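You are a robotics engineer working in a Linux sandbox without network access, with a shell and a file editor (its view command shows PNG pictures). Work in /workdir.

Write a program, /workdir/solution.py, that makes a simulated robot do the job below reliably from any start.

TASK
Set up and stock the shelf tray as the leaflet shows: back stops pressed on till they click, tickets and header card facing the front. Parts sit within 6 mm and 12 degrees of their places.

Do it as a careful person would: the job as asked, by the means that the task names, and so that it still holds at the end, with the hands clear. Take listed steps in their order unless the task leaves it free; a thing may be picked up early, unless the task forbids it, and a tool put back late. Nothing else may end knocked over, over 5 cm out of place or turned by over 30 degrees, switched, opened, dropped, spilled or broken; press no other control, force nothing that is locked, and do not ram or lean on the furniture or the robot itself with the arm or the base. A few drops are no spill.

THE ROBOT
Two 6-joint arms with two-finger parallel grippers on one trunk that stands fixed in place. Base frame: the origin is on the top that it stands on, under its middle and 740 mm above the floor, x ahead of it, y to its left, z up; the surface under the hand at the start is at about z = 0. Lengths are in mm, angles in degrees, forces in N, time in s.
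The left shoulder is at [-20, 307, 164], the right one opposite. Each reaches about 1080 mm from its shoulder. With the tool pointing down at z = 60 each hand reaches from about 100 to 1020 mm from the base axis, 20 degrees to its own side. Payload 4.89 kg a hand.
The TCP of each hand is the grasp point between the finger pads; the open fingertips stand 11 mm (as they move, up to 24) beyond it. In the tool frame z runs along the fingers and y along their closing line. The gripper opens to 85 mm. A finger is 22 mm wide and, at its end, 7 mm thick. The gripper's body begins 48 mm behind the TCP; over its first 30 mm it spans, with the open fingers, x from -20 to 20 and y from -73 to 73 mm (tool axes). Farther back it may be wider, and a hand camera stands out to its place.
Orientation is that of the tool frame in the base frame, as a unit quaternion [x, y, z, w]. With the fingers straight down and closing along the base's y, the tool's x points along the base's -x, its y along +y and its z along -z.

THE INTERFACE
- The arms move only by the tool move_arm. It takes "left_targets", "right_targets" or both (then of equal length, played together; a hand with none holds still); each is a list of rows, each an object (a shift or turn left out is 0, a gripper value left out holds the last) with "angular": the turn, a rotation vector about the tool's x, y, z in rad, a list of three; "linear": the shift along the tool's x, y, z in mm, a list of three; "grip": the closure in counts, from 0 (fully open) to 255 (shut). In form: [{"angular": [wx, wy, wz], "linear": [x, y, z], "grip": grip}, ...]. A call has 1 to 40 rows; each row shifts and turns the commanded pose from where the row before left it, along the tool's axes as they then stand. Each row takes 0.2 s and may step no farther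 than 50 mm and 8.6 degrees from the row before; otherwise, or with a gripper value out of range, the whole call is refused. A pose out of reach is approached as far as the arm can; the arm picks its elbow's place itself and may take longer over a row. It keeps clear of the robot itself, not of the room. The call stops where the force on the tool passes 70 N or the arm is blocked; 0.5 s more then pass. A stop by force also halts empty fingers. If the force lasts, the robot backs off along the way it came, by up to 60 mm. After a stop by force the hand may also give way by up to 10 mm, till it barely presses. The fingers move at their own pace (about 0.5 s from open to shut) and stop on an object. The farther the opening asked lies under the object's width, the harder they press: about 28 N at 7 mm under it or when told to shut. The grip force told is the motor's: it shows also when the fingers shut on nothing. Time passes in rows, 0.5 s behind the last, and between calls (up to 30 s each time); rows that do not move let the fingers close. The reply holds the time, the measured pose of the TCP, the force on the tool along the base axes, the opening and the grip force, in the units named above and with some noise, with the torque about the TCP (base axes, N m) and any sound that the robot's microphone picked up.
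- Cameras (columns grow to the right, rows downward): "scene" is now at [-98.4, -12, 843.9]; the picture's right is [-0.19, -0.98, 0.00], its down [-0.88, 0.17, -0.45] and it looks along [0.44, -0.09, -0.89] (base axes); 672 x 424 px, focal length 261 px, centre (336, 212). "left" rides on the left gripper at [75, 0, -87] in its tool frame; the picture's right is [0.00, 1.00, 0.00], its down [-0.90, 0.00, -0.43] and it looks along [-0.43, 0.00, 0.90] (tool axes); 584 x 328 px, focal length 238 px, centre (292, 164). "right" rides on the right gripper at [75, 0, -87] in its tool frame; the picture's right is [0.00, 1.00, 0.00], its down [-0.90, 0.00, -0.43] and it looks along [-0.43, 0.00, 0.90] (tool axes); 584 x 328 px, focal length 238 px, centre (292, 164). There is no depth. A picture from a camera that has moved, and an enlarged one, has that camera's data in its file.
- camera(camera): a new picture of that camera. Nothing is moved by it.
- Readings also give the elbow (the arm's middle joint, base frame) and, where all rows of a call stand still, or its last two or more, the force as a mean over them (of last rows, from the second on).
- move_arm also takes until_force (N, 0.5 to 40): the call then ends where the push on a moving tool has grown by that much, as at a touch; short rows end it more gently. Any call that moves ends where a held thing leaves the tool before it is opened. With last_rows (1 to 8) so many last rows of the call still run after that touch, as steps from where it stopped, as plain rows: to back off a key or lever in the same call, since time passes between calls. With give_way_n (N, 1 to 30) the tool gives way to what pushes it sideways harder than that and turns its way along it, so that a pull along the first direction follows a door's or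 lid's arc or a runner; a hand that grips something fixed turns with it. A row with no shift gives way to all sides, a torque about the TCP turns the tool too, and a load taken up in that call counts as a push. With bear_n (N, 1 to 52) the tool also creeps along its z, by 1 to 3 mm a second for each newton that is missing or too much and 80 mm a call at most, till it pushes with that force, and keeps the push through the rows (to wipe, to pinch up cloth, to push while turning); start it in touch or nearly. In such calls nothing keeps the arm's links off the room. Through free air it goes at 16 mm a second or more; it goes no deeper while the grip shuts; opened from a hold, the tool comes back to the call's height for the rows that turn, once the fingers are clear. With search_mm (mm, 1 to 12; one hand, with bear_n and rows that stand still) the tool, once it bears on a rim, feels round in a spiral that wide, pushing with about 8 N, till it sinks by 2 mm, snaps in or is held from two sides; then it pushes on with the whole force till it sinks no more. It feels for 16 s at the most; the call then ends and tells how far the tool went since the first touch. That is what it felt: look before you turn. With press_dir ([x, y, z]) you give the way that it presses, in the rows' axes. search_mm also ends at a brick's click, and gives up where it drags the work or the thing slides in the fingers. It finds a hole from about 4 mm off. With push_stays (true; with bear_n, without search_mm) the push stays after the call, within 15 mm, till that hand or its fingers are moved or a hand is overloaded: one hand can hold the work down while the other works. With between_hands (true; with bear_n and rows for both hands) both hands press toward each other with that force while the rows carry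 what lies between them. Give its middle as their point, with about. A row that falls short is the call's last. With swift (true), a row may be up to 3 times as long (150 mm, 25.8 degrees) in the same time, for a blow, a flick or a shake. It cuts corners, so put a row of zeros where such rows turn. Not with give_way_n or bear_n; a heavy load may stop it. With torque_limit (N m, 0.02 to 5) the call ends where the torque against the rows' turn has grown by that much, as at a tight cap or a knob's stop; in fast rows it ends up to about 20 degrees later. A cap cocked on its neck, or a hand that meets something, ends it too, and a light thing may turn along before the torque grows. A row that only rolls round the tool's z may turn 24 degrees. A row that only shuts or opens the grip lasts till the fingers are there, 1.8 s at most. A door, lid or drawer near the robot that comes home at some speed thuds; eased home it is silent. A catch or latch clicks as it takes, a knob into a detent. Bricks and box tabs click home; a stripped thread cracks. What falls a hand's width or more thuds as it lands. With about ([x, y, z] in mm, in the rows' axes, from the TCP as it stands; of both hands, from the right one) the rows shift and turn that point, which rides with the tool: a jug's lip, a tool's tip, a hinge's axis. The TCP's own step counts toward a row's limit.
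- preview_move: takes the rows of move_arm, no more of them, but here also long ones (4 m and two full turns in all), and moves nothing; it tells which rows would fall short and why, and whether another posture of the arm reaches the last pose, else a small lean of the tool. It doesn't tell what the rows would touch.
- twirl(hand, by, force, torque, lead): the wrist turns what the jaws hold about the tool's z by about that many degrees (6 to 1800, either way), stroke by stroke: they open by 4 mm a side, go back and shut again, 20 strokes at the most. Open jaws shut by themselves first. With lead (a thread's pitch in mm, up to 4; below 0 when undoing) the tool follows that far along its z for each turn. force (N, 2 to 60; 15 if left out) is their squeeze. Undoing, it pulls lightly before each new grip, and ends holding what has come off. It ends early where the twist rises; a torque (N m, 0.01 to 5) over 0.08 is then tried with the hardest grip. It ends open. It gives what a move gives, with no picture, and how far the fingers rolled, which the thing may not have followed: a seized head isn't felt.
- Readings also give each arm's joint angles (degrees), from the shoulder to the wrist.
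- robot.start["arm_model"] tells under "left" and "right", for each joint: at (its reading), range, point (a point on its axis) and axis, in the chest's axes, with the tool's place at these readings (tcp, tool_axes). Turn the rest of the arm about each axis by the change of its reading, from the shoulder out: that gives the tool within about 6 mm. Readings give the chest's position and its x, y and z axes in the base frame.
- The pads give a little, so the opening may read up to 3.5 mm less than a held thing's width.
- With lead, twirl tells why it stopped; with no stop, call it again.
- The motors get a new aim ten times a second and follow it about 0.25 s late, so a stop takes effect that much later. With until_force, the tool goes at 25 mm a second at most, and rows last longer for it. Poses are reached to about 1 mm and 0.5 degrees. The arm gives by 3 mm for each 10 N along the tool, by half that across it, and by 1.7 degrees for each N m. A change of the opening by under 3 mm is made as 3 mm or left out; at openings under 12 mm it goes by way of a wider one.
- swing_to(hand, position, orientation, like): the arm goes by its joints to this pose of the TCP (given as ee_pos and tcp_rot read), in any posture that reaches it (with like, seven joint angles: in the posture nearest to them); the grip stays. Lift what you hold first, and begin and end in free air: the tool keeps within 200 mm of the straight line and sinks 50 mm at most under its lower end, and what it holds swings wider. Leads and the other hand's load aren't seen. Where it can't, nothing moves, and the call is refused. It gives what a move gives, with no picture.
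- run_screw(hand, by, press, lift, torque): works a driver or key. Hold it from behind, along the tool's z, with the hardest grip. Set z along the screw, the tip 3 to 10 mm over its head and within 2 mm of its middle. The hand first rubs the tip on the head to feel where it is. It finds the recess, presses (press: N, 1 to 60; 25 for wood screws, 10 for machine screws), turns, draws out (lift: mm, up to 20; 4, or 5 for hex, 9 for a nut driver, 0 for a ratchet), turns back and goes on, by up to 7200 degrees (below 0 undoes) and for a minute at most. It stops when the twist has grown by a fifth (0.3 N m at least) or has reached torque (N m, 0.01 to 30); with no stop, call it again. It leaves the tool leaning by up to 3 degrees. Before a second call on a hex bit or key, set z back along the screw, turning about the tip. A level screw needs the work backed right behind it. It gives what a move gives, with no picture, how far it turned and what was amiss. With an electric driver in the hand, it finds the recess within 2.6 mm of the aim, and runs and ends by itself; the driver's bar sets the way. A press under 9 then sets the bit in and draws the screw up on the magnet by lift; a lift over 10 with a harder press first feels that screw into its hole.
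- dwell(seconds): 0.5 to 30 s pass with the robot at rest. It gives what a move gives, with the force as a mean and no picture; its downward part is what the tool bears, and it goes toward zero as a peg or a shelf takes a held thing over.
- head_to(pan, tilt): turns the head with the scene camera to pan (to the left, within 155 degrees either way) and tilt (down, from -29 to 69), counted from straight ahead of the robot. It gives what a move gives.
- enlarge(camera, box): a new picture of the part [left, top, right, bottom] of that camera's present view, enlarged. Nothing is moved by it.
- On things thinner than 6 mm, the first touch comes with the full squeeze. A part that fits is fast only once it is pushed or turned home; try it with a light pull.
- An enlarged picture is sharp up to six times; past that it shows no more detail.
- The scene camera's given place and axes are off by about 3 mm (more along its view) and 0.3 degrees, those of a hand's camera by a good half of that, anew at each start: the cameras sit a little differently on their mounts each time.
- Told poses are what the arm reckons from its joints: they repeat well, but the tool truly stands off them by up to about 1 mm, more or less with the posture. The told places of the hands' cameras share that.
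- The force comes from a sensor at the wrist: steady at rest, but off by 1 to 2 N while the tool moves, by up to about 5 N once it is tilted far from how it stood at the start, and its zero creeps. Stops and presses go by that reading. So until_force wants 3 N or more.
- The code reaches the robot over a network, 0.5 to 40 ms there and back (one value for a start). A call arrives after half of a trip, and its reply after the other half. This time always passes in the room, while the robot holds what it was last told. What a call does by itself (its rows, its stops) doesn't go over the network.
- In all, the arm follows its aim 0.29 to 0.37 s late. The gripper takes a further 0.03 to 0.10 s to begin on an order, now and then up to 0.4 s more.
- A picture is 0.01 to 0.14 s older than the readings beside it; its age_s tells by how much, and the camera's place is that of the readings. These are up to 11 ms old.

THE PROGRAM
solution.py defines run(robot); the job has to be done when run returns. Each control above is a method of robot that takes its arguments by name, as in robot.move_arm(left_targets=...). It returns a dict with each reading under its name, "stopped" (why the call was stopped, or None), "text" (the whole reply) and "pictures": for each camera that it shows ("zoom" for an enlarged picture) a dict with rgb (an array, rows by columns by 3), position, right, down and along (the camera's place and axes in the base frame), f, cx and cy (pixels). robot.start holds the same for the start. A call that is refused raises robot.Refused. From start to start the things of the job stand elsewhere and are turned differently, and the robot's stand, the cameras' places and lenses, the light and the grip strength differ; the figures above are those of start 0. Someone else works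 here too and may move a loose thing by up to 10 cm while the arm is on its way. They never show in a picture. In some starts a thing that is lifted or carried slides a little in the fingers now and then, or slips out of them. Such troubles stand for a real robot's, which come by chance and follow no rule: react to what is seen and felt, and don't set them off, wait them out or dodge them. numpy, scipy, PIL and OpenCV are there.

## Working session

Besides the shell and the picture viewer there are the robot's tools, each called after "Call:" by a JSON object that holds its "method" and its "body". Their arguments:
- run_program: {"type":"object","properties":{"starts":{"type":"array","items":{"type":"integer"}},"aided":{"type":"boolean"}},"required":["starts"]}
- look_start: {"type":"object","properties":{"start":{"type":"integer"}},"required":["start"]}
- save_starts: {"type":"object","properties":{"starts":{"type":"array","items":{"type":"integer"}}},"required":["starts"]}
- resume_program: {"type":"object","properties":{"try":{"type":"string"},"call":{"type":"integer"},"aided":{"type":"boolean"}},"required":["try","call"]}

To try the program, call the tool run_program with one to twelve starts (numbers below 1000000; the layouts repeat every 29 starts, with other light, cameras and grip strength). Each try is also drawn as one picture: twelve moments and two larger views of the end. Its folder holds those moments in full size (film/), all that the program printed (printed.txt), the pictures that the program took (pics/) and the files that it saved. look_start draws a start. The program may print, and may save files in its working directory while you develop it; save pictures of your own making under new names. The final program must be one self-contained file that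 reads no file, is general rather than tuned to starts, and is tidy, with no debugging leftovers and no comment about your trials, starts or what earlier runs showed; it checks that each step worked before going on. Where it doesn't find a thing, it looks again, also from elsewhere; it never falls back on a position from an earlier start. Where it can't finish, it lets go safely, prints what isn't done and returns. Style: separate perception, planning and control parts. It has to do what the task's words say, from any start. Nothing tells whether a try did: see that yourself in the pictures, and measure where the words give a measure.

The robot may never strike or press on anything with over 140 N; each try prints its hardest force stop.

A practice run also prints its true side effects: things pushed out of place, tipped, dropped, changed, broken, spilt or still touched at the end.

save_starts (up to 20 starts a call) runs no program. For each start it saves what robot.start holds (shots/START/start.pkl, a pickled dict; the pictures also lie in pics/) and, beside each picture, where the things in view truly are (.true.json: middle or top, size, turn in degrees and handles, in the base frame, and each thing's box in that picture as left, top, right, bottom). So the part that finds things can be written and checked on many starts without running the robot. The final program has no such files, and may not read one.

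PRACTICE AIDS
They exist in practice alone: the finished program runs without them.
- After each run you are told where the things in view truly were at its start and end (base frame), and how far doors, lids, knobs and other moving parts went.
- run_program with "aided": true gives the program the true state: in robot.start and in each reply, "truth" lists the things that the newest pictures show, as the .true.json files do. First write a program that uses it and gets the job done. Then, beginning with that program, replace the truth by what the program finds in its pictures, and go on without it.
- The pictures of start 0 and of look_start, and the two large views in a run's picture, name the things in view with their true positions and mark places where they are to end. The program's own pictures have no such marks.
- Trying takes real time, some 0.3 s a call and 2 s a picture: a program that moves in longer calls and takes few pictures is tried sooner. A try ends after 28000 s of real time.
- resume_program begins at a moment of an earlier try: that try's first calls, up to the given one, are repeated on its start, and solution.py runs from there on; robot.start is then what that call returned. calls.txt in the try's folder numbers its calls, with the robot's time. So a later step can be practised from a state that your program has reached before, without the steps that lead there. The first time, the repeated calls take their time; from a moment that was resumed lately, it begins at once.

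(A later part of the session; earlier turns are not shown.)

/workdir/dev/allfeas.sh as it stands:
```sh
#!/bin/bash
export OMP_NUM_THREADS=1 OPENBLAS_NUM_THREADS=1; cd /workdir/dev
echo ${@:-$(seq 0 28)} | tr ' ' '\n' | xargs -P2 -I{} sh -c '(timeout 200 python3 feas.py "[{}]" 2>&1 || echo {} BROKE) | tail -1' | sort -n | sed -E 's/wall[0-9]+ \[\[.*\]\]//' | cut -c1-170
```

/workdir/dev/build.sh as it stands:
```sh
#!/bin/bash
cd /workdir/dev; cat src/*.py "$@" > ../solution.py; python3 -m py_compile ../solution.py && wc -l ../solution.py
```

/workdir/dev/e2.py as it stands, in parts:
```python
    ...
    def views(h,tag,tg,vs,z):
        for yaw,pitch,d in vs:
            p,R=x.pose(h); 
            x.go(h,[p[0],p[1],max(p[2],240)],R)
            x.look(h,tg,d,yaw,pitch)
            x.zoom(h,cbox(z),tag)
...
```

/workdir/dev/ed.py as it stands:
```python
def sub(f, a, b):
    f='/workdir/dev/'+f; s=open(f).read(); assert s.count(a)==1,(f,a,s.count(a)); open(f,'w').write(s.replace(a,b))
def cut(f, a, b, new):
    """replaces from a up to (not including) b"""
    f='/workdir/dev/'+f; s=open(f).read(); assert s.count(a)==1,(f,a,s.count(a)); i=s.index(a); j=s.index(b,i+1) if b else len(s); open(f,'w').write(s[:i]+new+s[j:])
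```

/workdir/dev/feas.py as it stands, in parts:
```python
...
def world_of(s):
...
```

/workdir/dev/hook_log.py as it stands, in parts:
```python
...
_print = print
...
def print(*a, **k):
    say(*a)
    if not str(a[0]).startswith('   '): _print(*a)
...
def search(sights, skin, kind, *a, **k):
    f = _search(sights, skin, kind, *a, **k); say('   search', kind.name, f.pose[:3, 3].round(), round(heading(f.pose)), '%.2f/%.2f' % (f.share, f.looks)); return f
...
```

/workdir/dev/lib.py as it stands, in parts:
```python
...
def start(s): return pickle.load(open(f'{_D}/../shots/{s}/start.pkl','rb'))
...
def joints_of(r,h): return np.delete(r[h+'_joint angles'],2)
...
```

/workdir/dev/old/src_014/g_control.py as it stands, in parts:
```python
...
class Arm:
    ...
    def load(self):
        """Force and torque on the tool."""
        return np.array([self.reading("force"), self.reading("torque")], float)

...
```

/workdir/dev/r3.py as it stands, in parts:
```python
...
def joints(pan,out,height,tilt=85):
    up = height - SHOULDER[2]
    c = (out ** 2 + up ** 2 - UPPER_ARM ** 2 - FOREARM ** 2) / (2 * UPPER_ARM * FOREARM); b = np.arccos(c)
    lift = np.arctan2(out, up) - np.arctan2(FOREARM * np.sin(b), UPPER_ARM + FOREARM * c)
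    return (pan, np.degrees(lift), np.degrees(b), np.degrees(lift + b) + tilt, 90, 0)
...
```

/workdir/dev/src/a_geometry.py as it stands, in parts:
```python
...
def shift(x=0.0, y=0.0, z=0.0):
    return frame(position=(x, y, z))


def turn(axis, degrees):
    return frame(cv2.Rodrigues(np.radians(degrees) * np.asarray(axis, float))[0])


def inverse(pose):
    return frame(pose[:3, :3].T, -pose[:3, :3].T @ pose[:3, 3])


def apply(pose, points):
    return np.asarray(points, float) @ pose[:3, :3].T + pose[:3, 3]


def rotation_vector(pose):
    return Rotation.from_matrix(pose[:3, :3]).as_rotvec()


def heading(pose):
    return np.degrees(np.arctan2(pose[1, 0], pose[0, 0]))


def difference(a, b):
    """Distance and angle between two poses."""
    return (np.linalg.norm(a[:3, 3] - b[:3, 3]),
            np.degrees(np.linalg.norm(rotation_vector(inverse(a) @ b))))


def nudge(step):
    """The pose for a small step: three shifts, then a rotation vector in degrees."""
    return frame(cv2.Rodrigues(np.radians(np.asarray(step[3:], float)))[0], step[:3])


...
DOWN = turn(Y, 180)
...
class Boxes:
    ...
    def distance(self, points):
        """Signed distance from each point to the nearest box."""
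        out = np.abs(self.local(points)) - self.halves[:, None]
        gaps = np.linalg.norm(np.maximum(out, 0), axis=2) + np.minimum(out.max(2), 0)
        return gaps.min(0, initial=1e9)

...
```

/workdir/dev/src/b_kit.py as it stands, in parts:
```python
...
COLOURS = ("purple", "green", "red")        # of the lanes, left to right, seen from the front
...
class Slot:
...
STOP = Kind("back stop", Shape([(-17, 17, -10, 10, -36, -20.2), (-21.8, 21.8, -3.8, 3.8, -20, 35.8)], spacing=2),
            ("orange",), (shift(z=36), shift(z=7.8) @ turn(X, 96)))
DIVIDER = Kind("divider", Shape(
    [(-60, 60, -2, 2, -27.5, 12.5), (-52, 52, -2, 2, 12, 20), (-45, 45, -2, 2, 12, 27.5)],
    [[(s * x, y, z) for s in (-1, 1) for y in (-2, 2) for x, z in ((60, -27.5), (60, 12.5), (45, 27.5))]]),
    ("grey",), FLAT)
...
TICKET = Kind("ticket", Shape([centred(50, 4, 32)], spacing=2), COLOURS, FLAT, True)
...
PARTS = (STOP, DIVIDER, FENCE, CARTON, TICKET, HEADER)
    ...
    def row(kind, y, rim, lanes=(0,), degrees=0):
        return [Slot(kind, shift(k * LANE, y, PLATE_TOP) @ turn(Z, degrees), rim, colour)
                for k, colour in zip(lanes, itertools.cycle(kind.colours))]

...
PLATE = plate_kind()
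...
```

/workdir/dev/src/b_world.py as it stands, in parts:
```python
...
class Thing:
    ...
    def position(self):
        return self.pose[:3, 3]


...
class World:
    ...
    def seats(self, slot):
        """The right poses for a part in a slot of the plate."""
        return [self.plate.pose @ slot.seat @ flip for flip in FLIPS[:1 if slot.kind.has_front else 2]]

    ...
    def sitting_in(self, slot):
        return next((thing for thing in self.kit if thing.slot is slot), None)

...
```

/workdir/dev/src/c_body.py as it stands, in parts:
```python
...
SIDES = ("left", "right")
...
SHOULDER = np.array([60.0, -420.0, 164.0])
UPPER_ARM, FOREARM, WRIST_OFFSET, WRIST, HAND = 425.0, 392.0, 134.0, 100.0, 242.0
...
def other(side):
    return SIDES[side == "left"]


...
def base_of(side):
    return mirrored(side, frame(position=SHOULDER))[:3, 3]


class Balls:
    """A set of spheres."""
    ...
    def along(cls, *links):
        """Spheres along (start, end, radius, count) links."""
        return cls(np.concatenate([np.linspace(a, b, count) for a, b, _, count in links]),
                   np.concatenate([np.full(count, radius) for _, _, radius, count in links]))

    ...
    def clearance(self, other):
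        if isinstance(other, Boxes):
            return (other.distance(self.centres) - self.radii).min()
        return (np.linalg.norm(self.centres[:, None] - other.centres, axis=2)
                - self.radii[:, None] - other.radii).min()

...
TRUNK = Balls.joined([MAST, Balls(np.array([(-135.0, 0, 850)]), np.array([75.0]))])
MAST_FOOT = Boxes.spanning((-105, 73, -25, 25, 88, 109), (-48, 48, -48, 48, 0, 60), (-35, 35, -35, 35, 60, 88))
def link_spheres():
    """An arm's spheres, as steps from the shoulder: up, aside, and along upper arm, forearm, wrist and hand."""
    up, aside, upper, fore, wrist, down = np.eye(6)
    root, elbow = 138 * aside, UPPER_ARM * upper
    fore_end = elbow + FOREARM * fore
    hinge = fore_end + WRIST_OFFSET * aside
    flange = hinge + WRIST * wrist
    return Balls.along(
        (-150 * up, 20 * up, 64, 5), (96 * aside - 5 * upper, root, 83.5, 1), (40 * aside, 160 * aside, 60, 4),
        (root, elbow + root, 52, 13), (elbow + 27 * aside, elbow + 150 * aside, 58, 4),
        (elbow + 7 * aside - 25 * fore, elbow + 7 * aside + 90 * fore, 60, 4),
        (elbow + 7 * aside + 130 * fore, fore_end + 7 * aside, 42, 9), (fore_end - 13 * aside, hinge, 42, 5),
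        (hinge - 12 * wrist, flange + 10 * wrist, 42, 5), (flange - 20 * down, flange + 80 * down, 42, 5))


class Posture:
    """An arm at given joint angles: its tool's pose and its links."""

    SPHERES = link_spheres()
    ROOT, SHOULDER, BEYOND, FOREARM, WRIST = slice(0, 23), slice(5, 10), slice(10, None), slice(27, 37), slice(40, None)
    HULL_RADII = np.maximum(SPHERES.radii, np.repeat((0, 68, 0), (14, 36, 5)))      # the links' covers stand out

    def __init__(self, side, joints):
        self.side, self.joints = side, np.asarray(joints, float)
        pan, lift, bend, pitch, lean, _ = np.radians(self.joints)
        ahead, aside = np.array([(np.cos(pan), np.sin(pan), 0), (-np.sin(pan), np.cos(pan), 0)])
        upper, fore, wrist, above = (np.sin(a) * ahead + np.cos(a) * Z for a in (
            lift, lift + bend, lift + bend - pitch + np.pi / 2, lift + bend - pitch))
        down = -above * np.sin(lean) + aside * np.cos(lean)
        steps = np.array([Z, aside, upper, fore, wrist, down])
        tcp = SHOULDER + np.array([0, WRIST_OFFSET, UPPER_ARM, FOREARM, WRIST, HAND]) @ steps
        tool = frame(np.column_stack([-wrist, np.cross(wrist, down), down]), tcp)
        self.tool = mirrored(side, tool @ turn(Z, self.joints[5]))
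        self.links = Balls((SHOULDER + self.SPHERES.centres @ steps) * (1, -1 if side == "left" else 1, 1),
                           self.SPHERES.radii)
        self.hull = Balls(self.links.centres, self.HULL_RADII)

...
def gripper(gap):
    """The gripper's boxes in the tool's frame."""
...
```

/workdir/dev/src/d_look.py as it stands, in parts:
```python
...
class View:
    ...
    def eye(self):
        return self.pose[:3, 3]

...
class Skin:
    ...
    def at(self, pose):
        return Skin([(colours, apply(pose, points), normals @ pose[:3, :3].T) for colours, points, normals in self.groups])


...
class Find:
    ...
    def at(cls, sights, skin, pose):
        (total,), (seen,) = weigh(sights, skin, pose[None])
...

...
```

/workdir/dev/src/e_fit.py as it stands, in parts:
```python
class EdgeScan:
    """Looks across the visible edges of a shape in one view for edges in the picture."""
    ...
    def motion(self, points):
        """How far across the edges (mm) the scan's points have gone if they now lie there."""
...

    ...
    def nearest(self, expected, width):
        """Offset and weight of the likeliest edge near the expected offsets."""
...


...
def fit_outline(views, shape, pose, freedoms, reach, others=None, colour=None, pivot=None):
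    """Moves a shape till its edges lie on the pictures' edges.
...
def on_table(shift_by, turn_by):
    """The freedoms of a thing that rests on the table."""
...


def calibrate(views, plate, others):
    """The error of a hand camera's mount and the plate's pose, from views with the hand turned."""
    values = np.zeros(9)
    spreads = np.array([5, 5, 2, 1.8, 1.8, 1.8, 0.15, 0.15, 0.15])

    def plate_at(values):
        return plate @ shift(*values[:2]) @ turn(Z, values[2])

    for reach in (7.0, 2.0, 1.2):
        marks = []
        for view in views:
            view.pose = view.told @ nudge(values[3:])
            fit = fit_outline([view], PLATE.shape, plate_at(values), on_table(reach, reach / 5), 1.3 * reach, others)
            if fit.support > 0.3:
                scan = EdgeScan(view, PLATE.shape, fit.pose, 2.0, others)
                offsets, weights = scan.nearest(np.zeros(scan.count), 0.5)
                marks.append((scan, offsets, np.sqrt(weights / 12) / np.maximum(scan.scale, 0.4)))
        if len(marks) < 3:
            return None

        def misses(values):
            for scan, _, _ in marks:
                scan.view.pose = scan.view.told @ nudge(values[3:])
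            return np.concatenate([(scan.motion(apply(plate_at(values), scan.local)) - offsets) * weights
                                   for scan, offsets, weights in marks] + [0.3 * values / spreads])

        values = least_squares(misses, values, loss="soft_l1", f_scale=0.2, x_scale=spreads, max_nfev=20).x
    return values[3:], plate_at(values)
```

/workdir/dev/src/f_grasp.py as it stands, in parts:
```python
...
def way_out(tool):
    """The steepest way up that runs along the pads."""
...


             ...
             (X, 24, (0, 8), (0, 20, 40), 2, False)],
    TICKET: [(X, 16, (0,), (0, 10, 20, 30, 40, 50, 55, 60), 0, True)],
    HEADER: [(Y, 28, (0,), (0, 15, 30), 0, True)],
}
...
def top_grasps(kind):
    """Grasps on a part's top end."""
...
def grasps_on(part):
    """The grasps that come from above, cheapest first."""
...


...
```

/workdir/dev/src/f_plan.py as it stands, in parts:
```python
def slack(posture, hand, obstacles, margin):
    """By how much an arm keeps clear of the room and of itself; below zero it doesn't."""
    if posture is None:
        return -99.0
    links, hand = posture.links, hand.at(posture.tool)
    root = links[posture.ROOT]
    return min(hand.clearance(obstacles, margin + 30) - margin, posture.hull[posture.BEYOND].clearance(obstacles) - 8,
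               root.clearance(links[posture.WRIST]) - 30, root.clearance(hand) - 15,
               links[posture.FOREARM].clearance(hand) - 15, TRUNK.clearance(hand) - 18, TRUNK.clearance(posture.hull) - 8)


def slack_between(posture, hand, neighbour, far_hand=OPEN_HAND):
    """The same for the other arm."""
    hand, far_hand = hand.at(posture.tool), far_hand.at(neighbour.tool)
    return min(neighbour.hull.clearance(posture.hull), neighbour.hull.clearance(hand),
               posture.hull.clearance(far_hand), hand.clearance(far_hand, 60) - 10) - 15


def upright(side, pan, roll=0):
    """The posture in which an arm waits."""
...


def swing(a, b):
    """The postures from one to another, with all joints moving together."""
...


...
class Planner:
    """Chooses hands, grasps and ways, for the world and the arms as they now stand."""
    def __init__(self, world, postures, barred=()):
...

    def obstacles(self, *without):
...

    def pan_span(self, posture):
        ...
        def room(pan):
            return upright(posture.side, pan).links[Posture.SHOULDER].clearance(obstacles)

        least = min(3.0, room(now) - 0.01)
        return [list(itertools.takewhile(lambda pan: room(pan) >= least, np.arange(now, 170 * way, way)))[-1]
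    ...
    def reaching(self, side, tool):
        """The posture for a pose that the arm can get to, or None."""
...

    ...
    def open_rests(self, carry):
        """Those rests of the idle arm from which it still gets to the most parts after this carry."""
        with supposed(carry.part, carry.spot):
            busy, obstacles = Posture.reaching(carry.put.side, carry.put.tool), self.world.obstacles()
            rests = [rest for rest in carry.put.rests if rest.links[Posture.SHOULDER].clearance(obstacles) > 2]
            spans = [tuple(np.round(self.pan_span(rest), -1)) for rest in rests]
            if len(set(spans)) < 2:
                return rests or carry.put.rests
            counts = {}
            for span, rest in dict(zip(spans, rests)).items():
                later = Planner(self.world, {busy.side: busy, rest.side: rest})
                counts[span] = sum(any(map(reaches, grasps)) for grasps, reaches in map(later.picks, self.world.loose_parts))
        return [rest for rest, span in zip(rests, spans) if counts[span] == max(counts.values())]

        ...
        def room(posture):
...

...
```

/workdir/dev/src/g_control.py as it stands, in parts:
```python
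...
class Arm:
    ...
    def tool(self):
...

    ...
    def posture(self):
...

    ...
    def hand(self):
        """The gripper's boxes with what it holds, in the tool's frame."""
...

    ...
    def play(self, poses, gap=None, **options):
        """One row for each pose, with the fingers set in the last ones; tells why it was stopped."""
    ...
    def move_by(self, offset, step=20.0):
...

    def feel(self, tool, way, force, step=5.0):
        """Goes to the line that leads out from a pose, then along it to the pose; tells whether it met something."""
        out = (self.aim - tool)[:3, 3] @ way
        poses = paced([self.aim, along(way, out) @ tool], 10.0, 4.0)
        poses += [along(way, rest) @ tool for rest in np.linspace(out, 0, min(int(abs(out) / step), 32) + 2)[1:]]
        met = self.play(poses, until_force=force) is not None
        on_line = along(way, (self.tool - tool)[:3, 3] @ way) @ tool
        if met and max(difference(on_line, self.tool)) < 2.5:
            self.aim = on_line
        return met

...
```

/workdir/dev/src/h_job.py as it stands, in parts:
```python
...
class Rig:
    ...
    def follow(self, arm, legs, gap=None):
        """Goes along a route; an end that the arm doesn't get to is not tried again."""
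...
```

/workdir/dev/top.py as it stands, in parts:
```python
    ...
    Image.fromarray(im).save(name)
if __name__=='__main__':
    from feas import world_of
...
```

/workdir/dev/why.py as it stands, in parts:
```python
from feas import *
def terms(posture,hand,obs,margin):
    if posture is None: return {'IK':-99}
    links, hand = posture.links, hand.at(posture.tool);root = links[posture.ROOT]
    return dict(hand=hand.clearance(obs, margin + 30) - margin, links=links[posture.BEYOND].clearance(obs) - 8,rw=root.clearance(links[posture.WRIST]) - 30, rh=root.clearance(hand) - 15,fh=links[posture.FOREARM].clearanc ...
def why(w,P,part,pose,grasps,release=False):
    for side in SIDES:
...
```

```bash
cd /workdir/dev; python3 - <<'E'
from ed import *
cut('src/e_fit.py','def calibrate(views, plate, others):',None,'''def calibrate(views, plate, others):
    """The error of a hand camera's mount and the plate's pose, from views with the hand turned.

    The unknowns: the plate's shift and turn, the mount's error, and how far the arm stands off in each view.
    """
    spreads = np.array([5, 5, 2, 1.8, 1.8, 2.5, 0.15, 0.15, 0.15] + [0.4, 0.4] * len(views))

    def placed(values):
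        """Mounts the cameras accordingly; gives the plate's pose for each view, and last its mean pose."""
        for view in views:
            view.pose = view.told @ nudge(values[3:9])
        return [shift(*off) @ plate @ shift(*values[:2]) @ turn(Z, values[2]) for off in [*values[9:].reshape(-1, 2), (0, 0)]]

    def fits(values, reach):
        return [fit_outline([view], PLATE.shape, pose, on_table(reach, reach / 5), 1.3 * reach, others)
                for view, pose in zip(views, placed(values))]

    values = max((np.eye(len(spreads))[5] * depth for depth in (0, -2.5, 2.5, -5, 5)),
                 key=lambda values: sum(fit.support for fit in fits(values, 7)))
    for reach in (7.0, 2.5, 1.5):
        marks = []
        for i, fit in enumerate(fits(values, reach)):
            if fit.support > 0.3:
                scan = EdgeScan(views[i], PLATE.shape, fit.pose, 2.0, others)
                offsets, weights = scan.nearest(np.zeros(scan.count), 0.5)
                marks.append((i, scan, offsets, np.sqrt(weights / 12) / np.maximum(scan.scale, 0.4)))
        if len(marks) < 3:
            return None

        def misses(values):
            poses = placed(values)
            return np.concatenate([(scan.motion(apply(poses[i], scan.local)) - offsets) * weights
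                                   for i, scan, offsets, weights in marks] + [values / spreads])

        values = least_squares(misses, values, x_scale=spreads, max_nfev=10).x
    return values[3:9], placed(values)[-1]
''')
cut('src/c_body.py','''    root, elbow = 138 * aside''','''        (elbow + 7 * aside - 25 * fore''','''    root, elbow = WRIST_OFFSET * aside, UPPER_ARM * upper
    fore_end = elbow + FOREARM * fore
    hinge = fore_end + WRIST_OFFSET * aside
    flange = hinge + WRIST * wrist
    return Balls.along(
        (-150 * up, 20 * up, 64, 5), (40 * aside, 160 * aside, 60, 5),
        (root - 5 * upper, elbow + root, 54, 13), (elbow + 27 * aside, elbow + 150 * aside, 58, 4),
''')
cut('src/c_body.py','''    ROOT, SHOULDER, BEYOND''','''    def __init__(self, side, joints)''','''    ROOT, SHOULDER, BEYOND, FOREARM, WRIST = slice(0, 23), slice(5, 11), slice(11, None), slice(27, 37), slice(40, None)
    HULL_RADII = np.maximum(SPHERES.radii, np.repeat((0, 81.5, 0, 68, 0), (10, 13, 4, 23, 5)))      # the links' covers

''')
sub('src/f_plan.py','.links[Posture.SHOULDER].clearance(obstacles)\n\n        least','.hull[Posture.SHOULDER].clearance(obstacles)\n\n        least')
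sub('src/f_plan.py','rest.links[Posture.SHOULDER]','rest.hull[Posture.SHOULDER]')
sub('src/g_control.py','''        met = self.play(poses, until_force=force) is not None
''','''        met = self.play(poses, until_force=force) is not None
        if not met and difference(self.tool, tool)[0] > 8:
            met, self.aim = True, self.tool
''')
E
cat > /tmp/q5.py <<'E'
import sys; sys.path.insert(0,'/workdir/dev')
from lib import *
R=pickle.load(open('/workdir/runs/024_start27/log.pkl','rb'))
st=R['log'][87]['state'];r,l=Posture('right',joints_of(st,'right')),Posture('left',joints_of(st,'left'))
D=np.linalg.norm(r.hull.centres[:,None]-l.hull.centres,axis=2)-r.hull.radii[:,None]-l.hull.radii
print(l.joints,r.joints,np.unravel_index(D.argmin(),D.shape),D.min(),l.hull.clearance(gripper(20).at(r.tool)),st['text'][-400:])
# least own clearances in all postures that were reached
rows=[]
for f in glob.glob('/workdir/runs/02[14]_*/log.pkl'):
    for e in pickle.load(open(f,'rb'))['log']:
        if e['name']=='move_arm':
            p=Posture(e['side'],joints_of(e['state'],e['side']));h=gripper(round(e['state'][e['side']+'_finger_gap'])).at(p.tool)
            rows.append((p.hull[p.ROOT].clearance(h),p.hull[p.ROOT].clearance(p.links[p.WRIST]),p.hull[p.FOREARM].clearance(h)))
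print(np.sort(rows,0)[[0,3,10,30,100]].round(1))
E
python3 /tmp/q5.py
```

```text
[40.5  0.8 28.9 29.4 90.2  0.7] [ 70.5  49.5  57.1 106.5  90.   -5.8] (np.int64(45), np.int64(15)) 44.055469078496714 16.971507733803378 9.5, 0.0, 57.1, 106.5, 90.0, -5.8]
right_elbow: [161.1, -113.1, 440.1]
right hand out of reach, approached as far as the arm can: row 17 (row 17: the arm would meet the other arm; short by 4.0 mm and 0.0 degrees)
right joints allow a turn about the tool's z of: [0.0, 0.0]
chest position: [-0.0, -0.1, 164.1]
chest axes: [[1.0, 0.0, 0.0], [0.0, 1.0, 0.0], [0.0, 0.0, 1.0]]
head pan, tilt: [2.0, 63.7]
[[ 2.5 15.4 54.2]
 [ 5.7 15.8 60.6]
 [10.7 23.  61.2]
 [17.1 34.7 61.5]
 [37.3 57.9 61.9]]
```

```bash
cd /workdir/dev; cat > /tmp/q6.py <<'E'
import sys,re; sys.path.insert(0,'/workdir/dev')
from lib import *
for f in sorted(glob.glob('/workdir/runs/0[12]*/log.pkl')):
    try: L=pickle.load(open(f,'rb'))['log']
    except Exception: continue
    for e in L:
        if isinstance(e,dict) and e.get('name')=='move_arm' and 'out of reach' in e['state']['text']:
            s=e['side'];p=Posture(s,joints_of(e['state'],s));h=gripper(round(e['state'][s+'_finger_gap'])).at(p.tool);o=Posture(other(s),joints_of(e['state'],other(s)))
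            print(f[14:26],e['n'],re.search(r'\(row.*?\)',e['state']['text'].split('out of reach')[1])[0][:90],np.round([p.hull[p.ROOT].clearance(h),p.hull[p.ROOT].clearance(p.links[p.WRIST]),TRUNK.clearance(h),TRUNK.clearance(p.hull),o.hull.clearance(p.hull),o.hull.clearance(h)]))
E
python3 /tmp/q6.py | tail -20
```

```text
014_start12/ 183 (row 13: the arm would meet the robot's body; short by 3.0 mm and 0.0 degrees) [  3.  52. 526. 233. 381. 816.]
014_start3/l 74 (row 17: the arm would meet the robot's body; short by 39.0 mm and 2.0 degrees) [228. 260.  25. -34. 140. 185.]
014_start3/l 77 (row 3: joint 3 at its end (1 is at the shoulder) [141. 236. 276. 197. 149. 171.]
019_start50/ 175 (row 33: the arm would meet the robot's body; short by 11.0 mm and 3.0 degrees) [  5.  94. 325. 113. 361. 535.]
024_start0/l 172 (row 11: the arm would meet the other arm; short by 38.0 mm and 5.0 degrees) [312. 257. 158. 100.  56.  29.]
024_start0/l 173 (row 1: the arm would meet the other arm; short by 12.0 mm and 2.0 degrees) [186. 263. 406. 195.  56. 130.]
024_start16/ 87 (row 17: the arm would meet the robot's body; short by 5.0 mm and 0.0 degrees) [410. 260. 260. 107. 116.  32.]
024_start16/ 100 (row 2: the arm would meet the robot's body; short by 3.0 mm and 2.0 degrees) [  6. 121. 245. 190. 448. 557.]
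024_start27/ 88 (row 17: the arm would meet the other arm; short by 4.0 mm and 0.0 degrees) [363. 257. 323.  46.  44.  17.]
024_start7/l 279 (row 37: the arm would meet the robot's body; short by 12.0 mm and 0.0 degrees) [  7. 118. 471.   9. 290. 735.]
```

```bash
cd /workdir/dev; cat > /tmp/q6.py <<'E'
import sys,re; sys.path.insert(0,'/workdir/dev')
from lib import *
for r,ns in (('024_start0',(172,173)),('024_start16',(87,)),('024_start7',(279,))):
    L=pickle.load(open(f'/workdir/runs/{r}/log.pkl','rb'))['log']
    for n in ns:
        e=L[n-1];s=e['side'];p=Posture(s,joints_of(e['state'],s));h=gripper(round(e['state'][s+'_finger_gap'])).at(p.tool);o=Posture(other(s),joints_of(e['state'],other(s)))
        oh=gripper(round(e['state'][o.side+'_finger_gap'])).at(o.tool)
        D=np.linalg.norm(p.hull.centres[:,None]-o.hull.centres,axis=2)-p.hull.radii[:,None]-o.hull.radii
        d=h.distance(o.hull.centres)-o.hull.radii
        print(r,n,s,e['tag'],p.joints.round(),p.tool[:3,3].round(),'other',o.joints.round(),o.tool[:3,3].round(),'\n   hull-hull',np.unravel_index(D.argmin(),D.shape),D.min().round(),'hand-otherhull',d.argmin(),d.min().round(),'hull-otherhand',p.hull.clearance(oh).round(),'hands',h.clearance(oh,300).round())
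E
python3 /tmp/q6.py | sed 's/np.int64//g'
```

```text
024_start0 172 left travel<look_from<inspect [ 70.  10.  58.  67.  90. -52.] [ 113. -128.  492.] other [-0. -0. 30. 30. 90. -0.] [ 355. -288.  686.] 
   hull-hull ((54), (22)) 56.0 hand-otherhull 22 29.0 hull-otherhand 130.0 hands 164.0
024_start0 173 right travel<look_from<inspect [-0. -0. 30. 30. 90. -0.] [ 356. -288.  686.] other [ 70.  10.  58.  67.  90. -52.] [ 113. -128.  491.] 
   hull-hull ((22), (54)) 56.0 hand-otherhull 49 130.0 hull-otherhand 28.0 hands 165.0Traceback (most recent call last):
  File "/tmp/q6.py", line 10, in <module>
    print(r,n,s,e['tag'],p.joints.round(),p.tool[:3,3].round(),'other',o.joints.round(),o.tool[:3,3].round(),'\n   hull-hull',np.unravel_index(D.argmin(),D.shape),D.min().round(),'hand-otherhull',d.argmin(),d.min().round(),'hull-otherhand',p.hull.clearance(oh).round(),'hands',h.clearance(oh,300).round())
                                                                                                                                                                                                                                                                                     ^^^^^^^^^^^^^^^^^^^^^^^^^
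AttributeError: 'int' object has no attribute 'round'
```

```bash
cd /workdir/dev; sed -i 's/h.clearance(oh,300).round()/round(h.clearance(oh,300))/' /tmp/q6.py; python3 /tmp/q6.py | sed 's/np.int64//g' | tail -4
```

```text
024_start16 87 right feel<grip<pick<carry_out [ 62.  37.  92. 140.  51. -73.] [131. 328.  87.] other [39. -0. 30. 30. 90. -0.] [202. 129. 687.] 
   hull-hull ((54), (4)) 116.0 hand-otherhull 2 32.0 hull-otherhand 236.0 hands 300
024_start7 279 right travel<look_from<look_at<read_print<prepare [-82. -59. 139.  80.  90. -44.] [ 208. -523.  211.] other [80.  0. 30. 30. 90.  0.] [-21. 104. 686.] 
   hull-hull ((27), (16)) 290.0 hand-otherhull 54 735.0 hull-otherhand 259.0 hands 300
```

```bash
cd /workdir/dev; python3 - <<'E'
from ed import *
sub('src/c_body.py','(root - 5 * upper, elbow + root, 54, 13)','(root - 5 * upper, root + elbow + 10 * upper, 54, 13)')
sub('src/c_body.py','np.repeat((0, 81.5, 0, 68, 0), (10, 13, 4, 23, 5)))      #','np.repeat((76, 0, 81.5, 0, 68, 0), (4, 6, 13, 4, 23, 5)))     #')
cut('src/f_plan.py','''    root = links[posture.ROOT]''','''

def slack_between''','''    root = posture.hull[posture.ROOT]
    return min(hand.clearance(obstacles, margin + 30) - margin, posture.hull[posture.BEYOND].clearance(obstacles) - 8,
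               root.clearance(links[posture.WRIST]) - 8, root.clearance(hand) - 7,
               links[posture.FOREARM].clearance(hand) - 15, TRUNK.clearance(hand) - 18, TRUNK.clearance(posture.hull) - 11)
''')
sub('src/f_plan.py','hand.clearance(far_hand, 60) - 10) - 15','hand.clearance(far_hand, 60) - 5) - 20')
sub('src/f_grasp.py','''55, 60), 0, True)],''','''55, 60), 0, True), (Y, 15, (0,), (0, 20, 40, 60), 4, False)],''')
sub('src/f_grasp.py','''HEADER: [(Y, 28, (0,), (0, 15, 30), 0, True)],''','''HEADER: [(Y, 28, (0,), (0, 15, 30, 45), 0, True)],''')
E
./allfeas.sh
```

```text
0  r2r3l12>r2 r3r3r3r2 l3 r5>r6>r3l4l4 l21>l6l17>l5FAIL(green ticket@[ 275. -451.]) l8 55s
1  lH18l11>l2l12>l2 l3r3l3l2 l2 r2l2r3 r4l4l4 r2 19s
2  l2l2r3 l3l3l3r2 l1 r2r3 l4l4l10>l3 r2 14s
3  l2l2rH17 r3r3r3r2 l2 l14>l16>r2r2l4 l5l6r7>r3 r2 22s
4  l2l12>l2 l3l3l3l1 r1 r2r2l3 l2r2l4 r2 12s
5  l2l11>l2 l3r4r4r4 l2 r2r2r3 l3l4l4 r2 14s
6  l2l2l12>l2 l4r4r4r4 r2 r7>l2r3l3 r3r4l5 r2 18s
7  l2l2l2 r3r3r3r2 r2 r2r2 l10r10>r2r9>r2 r2 14s
8  l2l2r15>l2 l8l2l3l2 l2 l2l2r2 r3r3l3 l2 18s
9  r2r3l11>l2 l3l3l3r2 l1 r2r2l2  r2 16s
10  l22>l12>l2l12>l2l12>l2 l3l2l8FAIL(divider@[141. 278.]) l2 l8>l2l3r2 r3l4l5 r2 40s
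11  l2r4l18>l2 l3l2l3l2 r2 r10>r2r2l2 l3l3r3 r2 14s
12  r2r2r2 r3r3r3r2 r2 r8>r2r2r3 r4r6l6 r2 11s
13  l2l12>l2lH16 l5l3l5l3 l2 l2r3l3 l2r2l3 l2 24s
14   l3l3l3l1 r1 l2l3r8 r2l2r2 l1 9s
15  l2l4l12>l2 l3l3l3l2 l2 l11>l2l3r3 r3l6l8 r2 17s
16  l2r3FAIL(back stop@[124. 333.]) l3l3l3l2 r2 l2r2r3 r2l4l8 r2 12s
17  l2r3lH18 l3l3l3l2 r2 r2r3 r4r4l6 r2 16s
18  l2l2l12>l2 l3l3l3l2 l1 r2l2l2 r2l4l8 r2 19s
19  l2l5l12>l2 l3l3l4l3 l2 r2l2l3 r3r4r4 l3 23s
20  l12>l2 l3l3l3l2 l2 r2r2r3 r3r3r3 l2 15s
21  l2l2l12>l2 l3l3l3l2 l2 l2l2r3 r2l2l3 l2 17s
22  l2l12>l2l12>l2 l3l2r4r3 r1 r2r3r3 r2r2l4 r2 21s
23  l11>l2lH16 l3l2l3l2 l2 r2r2r3 l3r3l4 r2 21s
24  l2l2 r3l3l3l2 r2 r2l2r2 l3l4l4 r2 14s
25  r2r3lH16 l3r3r3r2 l2 r2r2r3  r2 12s
26  l2lH17 l3l3l3l4 l2 l9>l3r3r3 l3l3r5 r2 20s
27  l2l2l12>l2 l3l2l3l2 r2 r2r2r2 r3l4l24>r16 r2 45s
28  l2l12>l2l12>l2 l6r3r3r2 l2 r2r2 r3r3l5 r2 26s
```

```bash
cd /workdir/dev; python3 - <<'E'
from ed import *
cut('why.py','def terms','def why','''def terms(posture,hand,obs,margin):
    if posture is None: return {'IK':-99}
    links, hand = posture.links, hand.at(posture.tool);root = posture.hull[posture.ROOT]
    return dict(hand=hand.clearance(obs, margin + 30) - margin, links=posture.hull[posture.BEYOND].clearance(obs) - 8,rw=root.clearance(links[posture.WRIST]) - 8, rh=root.clearance(hand) - 7,fh=links[posture.FOREARM].clearance(hand) - 15, th=TRUNK.clearance(hand) - 18, tl=TRUNK.clearance(posture.hull) - 11)
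''')
cut('why.py','def why',"if __name__",'''def why(w,P,part,pose,grasps,release=False,n=2):
    for side in SIDES:
        rows=[]
        for g in grasps:
            tool=pose@g.tool;worst=(99,'');ps=[]
            for up in (0,104,45):
                p=Posture.reaching(side,along(way_out(tool),up)@tool);ps.append(p)
                t=terms(p,gripper(g.release if release else g.opening),P.obstacles(part),1)
                if p and not P.pans[side][0]<=p.joints[0]<=P.pans[side][1]: t['pan']=-50
                if up==104 and all(ps) and P.rests[other(side)]: t['other']=max(min(slack_between(q,gripper(g.opening),r) for q in ps) for r in P.rests[other(side)])
                k=min(t,key=t.get)
                if t[k]<worst[0]:
                    who=''
                    if k in('hand','links'):
                        body=gripper(g.opening).at(p.tool) if k=='hand' else p.hull[p.BEYOND]
                        who=min([(x.name,x.boxes) for x in w.things if x is not part]+[('room',w.room()),('foot',MAST_FOOT)],key=lambda nb:body.clearance(nb[1]))[0]
                    worst=(round(float(t[k]),1),k,who,up,p and p.joints.round().astype(int).tolist(),'close',np.abs(g.tool[:3,1]).argmax().item(),g.tool[:3,2].round(1).tolist())
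            rows.append(worst)
        for r in sorted(rows,key=lambda r:-r[0])[:n]: print('  ',side,*r)
''')
E
cat > /tmp/q7.py <<'E'
import sys; sys.path.insert(0,'/workdir/dev')
from why import *
for s,kind,pos in ((16,STOP,(124,333)),(10,DIVIDER,(141,278)),(0,TICKET,(275,-451))):
    w=world_of(s);st=start(s);now={h:upright(h,Posture(h,joints_of(st,h)).joints[0]) for h in SIDES}
    p=min((x for x in w.things if x.kind is kind),key=lambda x:np.linalg.norm(x.position[:2]-pos))
    for x in w.things:
        if x is not p and x.kind in PARTS[:PARTS.index(kind)+1]:
            q=next(q for q in PLATE.slots if q.kind is x.kind and q.colour==x.colour and not w.sitting_in(q));x.pose,x.carrier,x.slot=w.plate.pose@q.seat,w.plate,q
    if s==0: now['right']=upright('right',80)
    P=Planner(w,now);print(s,p.name,p.position.round(),round(heading(p.pose)),np.round(list(P.pans.values())).tolist(),[[int(r.joints[0]) for r in P.rests[h]] for h in SIDES]);why(w,P,p,p.pose,grasps_on(p),n=3)
E
python3 /tmp/q7.py; python3 top.py "[0,10,16]" >/dev/null 2>&1
```

```text
16 back stop [124. 333.  36.] -131 [[-169.0, 170.0], [-170.0, 169.0]] [[-62, -45, 0, 40, 80], [-135, -90, -62, -45, 0, 40, 80]]
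   left -4.8 rh  104 [21, -12, 134, 63, 107, 170] close 0 [0.0, -0.9, -0.5]
   left -4.8 rh  104 [21, -12, 134, 63, 107, -10] close 0 [0.0, -0.9, -0.5]
   left -6.3 rh  104 [21, -12, 134, 63, 107, 170] close 0 [0.0, -0.9, -0.5]
   right -0.6 other  104 [57, 34, 96, 144, 31, -74] close 0 [0.0, -0.9, -0.5]
   right -0.6 other  104 [57, 34, 96, 144, 31, 106] close 0 [0.0, -0.9, -0.5]
   right -1.8 other  104 [57, 34, 96, 144, 31, -74] close 0 [0.0, -0.9, -0.5]
10 divider [141. 278.  36.] 21 [[-170.0, 169.0], [-170.0, -0.0]] [[-62, -45, 0, 40, 80], [-135, -90, -62, -45, 0]]
   left -32.3 rh  0 [-10, -47, 157, 95, 87, -169] close 1 [-0.3, 0.0, -1.0]
   left -32.3 rh  0 [-10, -47, 157, 95, 87, -169] close 1 [-0.3, 0.0, -1.0]
   left -40.1 rh  0 [-13, -29, 152, 93, 86, 7] close 1 [-0.5, 0.0, -0.9]
   right -50.0 pan  0 [73, 36, 85, 121, 90, 52] close 1 [0.0, 0.0, -1.0]
   right -50.0 pan  0 [73, 36, 85, 121, 90, -128] close 1 [0.0, 0.0, -1.0]
   right -50.0 pan  0 [71, 37, 83, 120, 90, 50] close 1 [0.0, 0.0, -1.0]
0 green ticket [ 275. -451.   24.] -102 [[-170.0, 169.0], [12.0, 169.0]] [[0, 40, 80], [12, 40, 80]]
   left 5.0 hand ticket holder 0 [70, 64, 36, 106, 98, -122] close 0 [0.0, 0.2, -1.0]
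   left 3.8 hand ticket holder 0 [70, 64, 36, 106, 98, -122] close 0 [0.0, 0.2, -1.0]
   left 2.9 hand ticket holder 0 [64, 56, 58, 129, 78, -36] close 1 [0.3, 0.0, -0.9]
   right -50.0 pan  0 [-40, -24, 154, 121, 95, 153] close 0 [0.0, -0.2, -1.0]
   right -50.0 pan  0 [-40, -24, 154, 121, 95, -27] close 0 [0.0, -0.2, -1.0]
   right -50.0 pan  0 [-35, -14, 148, 115, 98, 158] close 0 [0.0, -0.3, -0.9]
```

View /tmp/t.png

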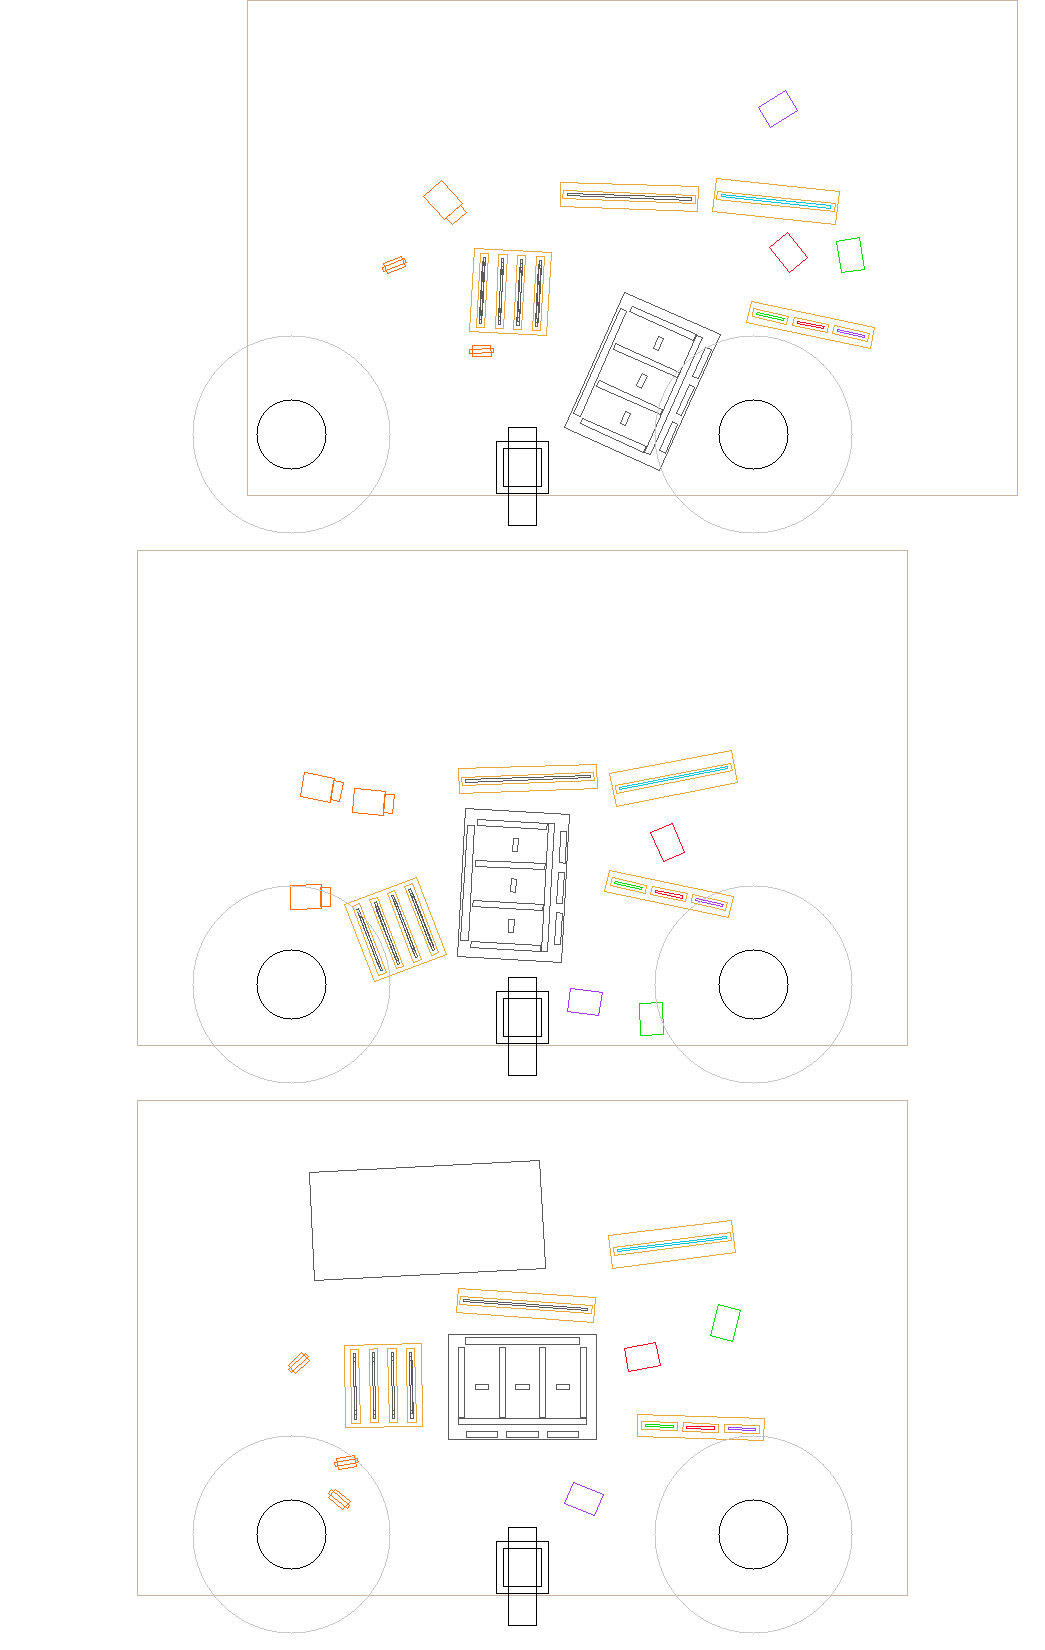

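```bash
cd /workdir/dev; cat > /tmp/q8.py <<'E'
import sys; sys.path.insert(0,'/workdir/dev')
from why import *
w=world_of(0);now={'left':upright('left',0),'right':upright('right',80)}
for x in w.things:
    if x.kind in PARTS[:4]:
        q=next(q for q in PLATE.slots if q.kind is x.kind and q.colour==x.colour and not w.sitting_in(q));x.pose,x.carrier,x.slot=w.plate.pose@q.seat,w.plate,q
P=Planner(w,now)
for c in COLOURS:
  p=next(x for x in w.things if x.name==c+' ticket');q=next(q for q in PLATE.slots if q.kind is TICKET and q.colour==c)
  for g in top_grasps(TICKET):
    if g.final and g.opening>60 and abs(g.tool[1,2])<.4:
        tool=w.seats(q)[0]@g.tool;ps=[Posture.reaching('left',shift(z=u)@tool) for u in (0,45,104)]
        if None in ps: continue
        own=min(slack(a,gripper(56),P.obstacles(p),1) for a in ps)
        if own<-1: continue
        r=upright('right',120);h=[gripper(56).at(a.tool) for a in ps]
        d=np.min([b.distance(r.hull.centres)-r.hull.radii for b in h],0)
        print(c,g.tool[:3,2].round(2),g.tool[1,0].round(),'own %.1f'%own,[(pan,round(min(slack_between(a,gripper(56),upright('right',pan)) for a in ps))) for pan in (80,100,120,140,160)],d.argmin(),d.min().round())
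E
python3 /tmp/q8.py
```

```text
purple [ 0.   -0.17 -0.98] 1.0 own -0.8 [(80, 18), (100, 18), (120, 18), (140, 18), (160, 18)] 3 38.0
purple [ 0.   -0.17 -0.98] -1.0 own -0.8 [(80, -17), (100, -17), (120, -17), (140, -17), (160, -17)] 3 3.0
purple [ 0.  0. -1.] 1.0 own 6.1 [(80, 3), (100, 3), (120, 3), (140, 3), (160, 3)] 3 23.0
purple [ 0.  0. -1.] -1.0 own 6.1 [(80, -29), (100, -29), (120, -29), (140, -29), (160, -29)] 3 -9.0
purple [ 0.    0.17 -0.98] 1.0 own 7.9 [(80, -33), (100, -14), (120, -14), (140, -14), (160, -14)] 3 6.0
purple [ 0.    0.17 -0.98] -1.0 own 7.9 [(80, -44), (100, -39), (120, -39), (140, -39), (160, -39)] 3 -19.0
purple [ 0.    0.34 -0.94] 1.0 own 3.9 [(80, -68), (100, -42), (120, -34), (140, -34), (160, -34)] 3 -9.0
purple [ 0.    0.34 -0.94] -1.0 own 3.9 [(80, -68), (100, -47), (120, -41), (140, -41), (160, -41)] 2 -21.0
green [ 0.   -0.17 -0.98] 1.0 own -0.8 [(80, 5), (100, 5), (120, 5), (140, 5), (160, 5)] 3 25.0
green [ 0.   -0.17 -0.98] -1.0 own -0.8 [(80, -37), (100, -37), (120, -37), (140, -37), (160, -37)] 3 -17.0
green [ 0.  0. -1.] 1.0 own 6.1 [(80, -13), (100, -13), (120, -13), (140, -13), (160, -13)] 3 7.0
green [ 0.  0. -1.] -1.0 own 6.1 [(80, -56), (100, -56), (120, -56), (140, -56), (160, -56)] 3 -36.0
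green [ 0.    0.17 -0.98] 1.0 own 7.9 [(80, -33), (100, -33), (120, -33), (140, -33), (160, -33)] 3 -13.0
green [ 0.    0.17 -0.98] -1.0 own 7.9 [(80, -76), (100, -76), (120, -76), (140, -76), (160, -76)] 3 -56.0
green [ 0.    0.34 -0.94] 1.0 own -0.6 [(80, -55), (100, -55), (120, -55), (140, -55), (160, -55)] 3 -35.0
green [ 0.    0.34 -0.94] -1.0 own -0.6 [(80, -85), (100, -85), (120, -85), (140, -85), (160, -85)] 2 -65.0
red [ 0.   -0.17 -0.98] 1.0 own -0.8 [(80, 24), (100, 24), (120, 24), (140, 24), (160, 24)] 3 44.0
red [ 0.   -0.17 -0.98] -1.0 own -0.8 [(80, -7), (100, -7), (120, -7), (140, -7), (160, -7)] 3 13.0
red [ 0.  0. -1.] 1.0 own 6.1 [(80, 10), (100, 10), (120, 10), (140, 10), (160, 10)] 3 30.0
red [ 0.  0. -1.] -1.0 own 6.1 [(80, -18), (100, -18), (120, -18), (140, -18), (160, -18)] 3 2.0
red [ 0.    0.17 -0.98] 1.0 own 7.9 [(80, -5), (100, -5), (120, -5), (140, -5), (160, -5)] 3 15.0
red [ 0.    0.17 -0.98] -1.0 own 7.9 [(80, -26), (100, -26), (120, -26), (140, -26), (160, -26)] 3 -6.0
red [ 0.    0.34 -0.94] 1.0 own 6.2 [(80, -21), (100, -21), (120, -21), (140, -21), (160, -21)] 3 -1.0
red [ 0.    0.34 -0.94] -1.0 own 6.2 [(80, -29), (100, -29), (120, -29), (140, -29), (160, -29)] 2 -9.0
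```

```bash
cd /workdir/dev; cat > hook_probe.py <<'E'

def MAIN(job):
    R,L=job.arms['right'],job.arms['left'];robot=L.robot
    R.move_by(80*Z);L.move_by(80*Z)
    R.follow([[p.tool for p in swing(R.posture,upright('right',R.posture.joints[0]))]])
    R.follow([[p.tool for p in swing(R.posture,upright('right',-140))]])
    base=base_of('right')*(1,1,0);d=apply(turn(Z,63),X)
    L.follow([[L.aim,shift(*(base+d*380+Z*300))@turn(Z,0)@DOWN]],gap=56)
    for yaw,name in ((63+180,'a'),(63,'b'),(63-90,'side')):
      for z in (52,100,160,230):
        pose=lambda r:shift(*(base+d*r+Z*z))@turn(Z,yaw)@DOWN
        q=Posture.reaching('left',pose(330))
        way=[p.tool for p in swing(L.posture,q)][::12]+[pose(330),pose(60)]
        steps=[inverse(a)@b for a,b in zip([L.aim]+way,way)]
        r=robot.preview_move(left_targets=[{"linear": s[:3, 3].tolist(), "angular": rotation_vector(s).tolist()} for s in steps])
        m=re.findall(r'row (\d+): ([^;]*); short by ([\d.]+)',r['text'])
        if not m: _print(name,z,r['text'][:300]);continue
        rad=60+float(m[-1][2]);p=Posture.reaching('left',pose(rad));o=R.posture;h=gripper(56).at(p.tool)
        dd=h.distance(o.hull.centres)-o.hull.radii;D=np.linalg.norm(p.hull.centres[:,None]-o.hull.centres,axis=2)-p.hull.radii[:,None]-o.hull.radii
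        _print(name,'cam->col' if pose(0)[:3,0]@d<-.5 else '',z,len(way),m[-1][0],m[-1][1][15:],'r',rad,'hand',dd.argmin(),round(dd.min()),'hull',[int(i) for i in np.unravel_index(D.argmin(),D.shape)],round(D.min()))
E
./build.sh hook_log.py hook_probe.py
```

```text
2392 ../solution.py
```

Call:
{"method": "run_program", "body": {"starts": [12], "aided": true}}

```text
start 12: the program ran to its end; ended at 13 s after 17 calls; force stops 0; side effects: none; picture: runs/027_start12/film.png
truly, at the start (base frame, mm): shelf tray plate middle [250.0, -204.0, 18.0], turned 118.0 degrees; lane divider middle [278.0, 18.0, 36.0], turned 6.0 degrees; lane divider middle [275.0, 52.0, 36.0], turned 6.0 degrees; lane divider middle [271.0, 85.0, 36.0], turned 6.0 degrees; lane divider middle [267.0, 119.0, 36.0], turned 6.0 degrees; front fence middle [457.0, -279.0, 26.0], turned -94.0 degrees; header card middle [571.0, -476.0, 73.0], turned -109.0 degrees; mini liner carton middle [421.0, -560.0, 44.0], turned -180.0 degrees; purple price ticket middle [278.0, -587.0, 24.0], turned -91.0 degrees; cotton swab carton middle [405.0, -653.0, 44.0], turned -131.0 degrees; fabric plaster carton middle [117.0, -601.0, 44.0], turned 125.0 degrees; red price ticket middle [279.0, -512.0, 24.0], turned -91.0 degrees; back stop middle [147.0, 71.0, 36.0], turned -130.0 degrees; back stop middle [259.0, 211.0, 36.0], turned -121.0 degrees; back stop middle [440.0, 125.0, 36.0], turned -45.0 degrees; shelf tray leaflet middle [659.0, -123.0, 133.0], turned -92.0 degrees
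truly, at the end (base frame, mm): shelf tray plate middle [250.0, -204.0, 18.0], turned 118.0 degrees; lane divider middle [278.0, 18.0, 36.0], turned 6.0 degrees; lane divider middle [275.0, 52.0, 36.0], turned 6.0 degrees; lane divider middle [271.0, 85.0, 36.0], turned 6.0 degrees; lane divider middle [267.0, 119.0, 36.0], turned 6.0 degrees; front fence middle [457.0, -279.0, 26.0], turned -94.0 degrees; header card middle [571.0, -476.0, 73.0], turned -109.0 degrees; mini liner carton middle [421.0, -560.0, 44.0], turned -180.0 degrees; purple price ticket middle [278.0, -587.0, 24.0], turned -91.0 degrees; cotton swab carton middle [405.0, -653.0, 44.0], turned -131.0 degrees; green price ticket middle [281.0, -437.0, 24.0], turned -91.0 degrees; fabric plaster carton middle [117.0, -601.0, 44.0], turned 125.0 degrees; red price ticket middle [279.0, -512.0, 24.0], turned -91.0 degrees; back stop middle [147.0, 71.0, 36.0], turned -130.0 degrees; back stop middle [259.0, 211.0, 36.0], turned -121.0 degrees; back stop middle [440.0, 125.0, 36.0], turned -45.0 degrees
a  52 6 6 eet the other arm r 133.0 hand 3 2 hull [54, 4] 30
a  100 6 6 eet the other arm r 130.0 hand 3 10 hull [54, 4] 46
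a  160 5 5 eet the other arm r 99.0 hand 4 10 hull [49, 17] 36
a  230 5 5 eet the other arm r 81.0 hand 4 16 hull [49, 27] -20
b cam->col 52 5 5 eet the other arm r 177.0 hand 3 3 hull [49, 4] 71
b cam->col 100 5 5 eet the other arm r 170.0 hand 3 7 hull [54, 4] 81
b cam->col 160 5 5 eet the other arm r 133.0 hand 4 4 hull [49, 17] 64
b cam->col 230 4 4 eet the other arm r 81.0 hand 4 16 hull [49, 27] -20
side  52 5 5 eet the robot's body r 156.0 hand 2 10 hull [54, 4] 53
side  100 5 5 eet the other arm r 146.0 hand 3 0 hull [54, 4] 60
side  160 4 4 eet the other arm r 136.0 hand 4 4 hull [49, 17] 66
side  230 4 4 eet the other arm r 106.0 hand 4 8 hull [49, 27] -5
```

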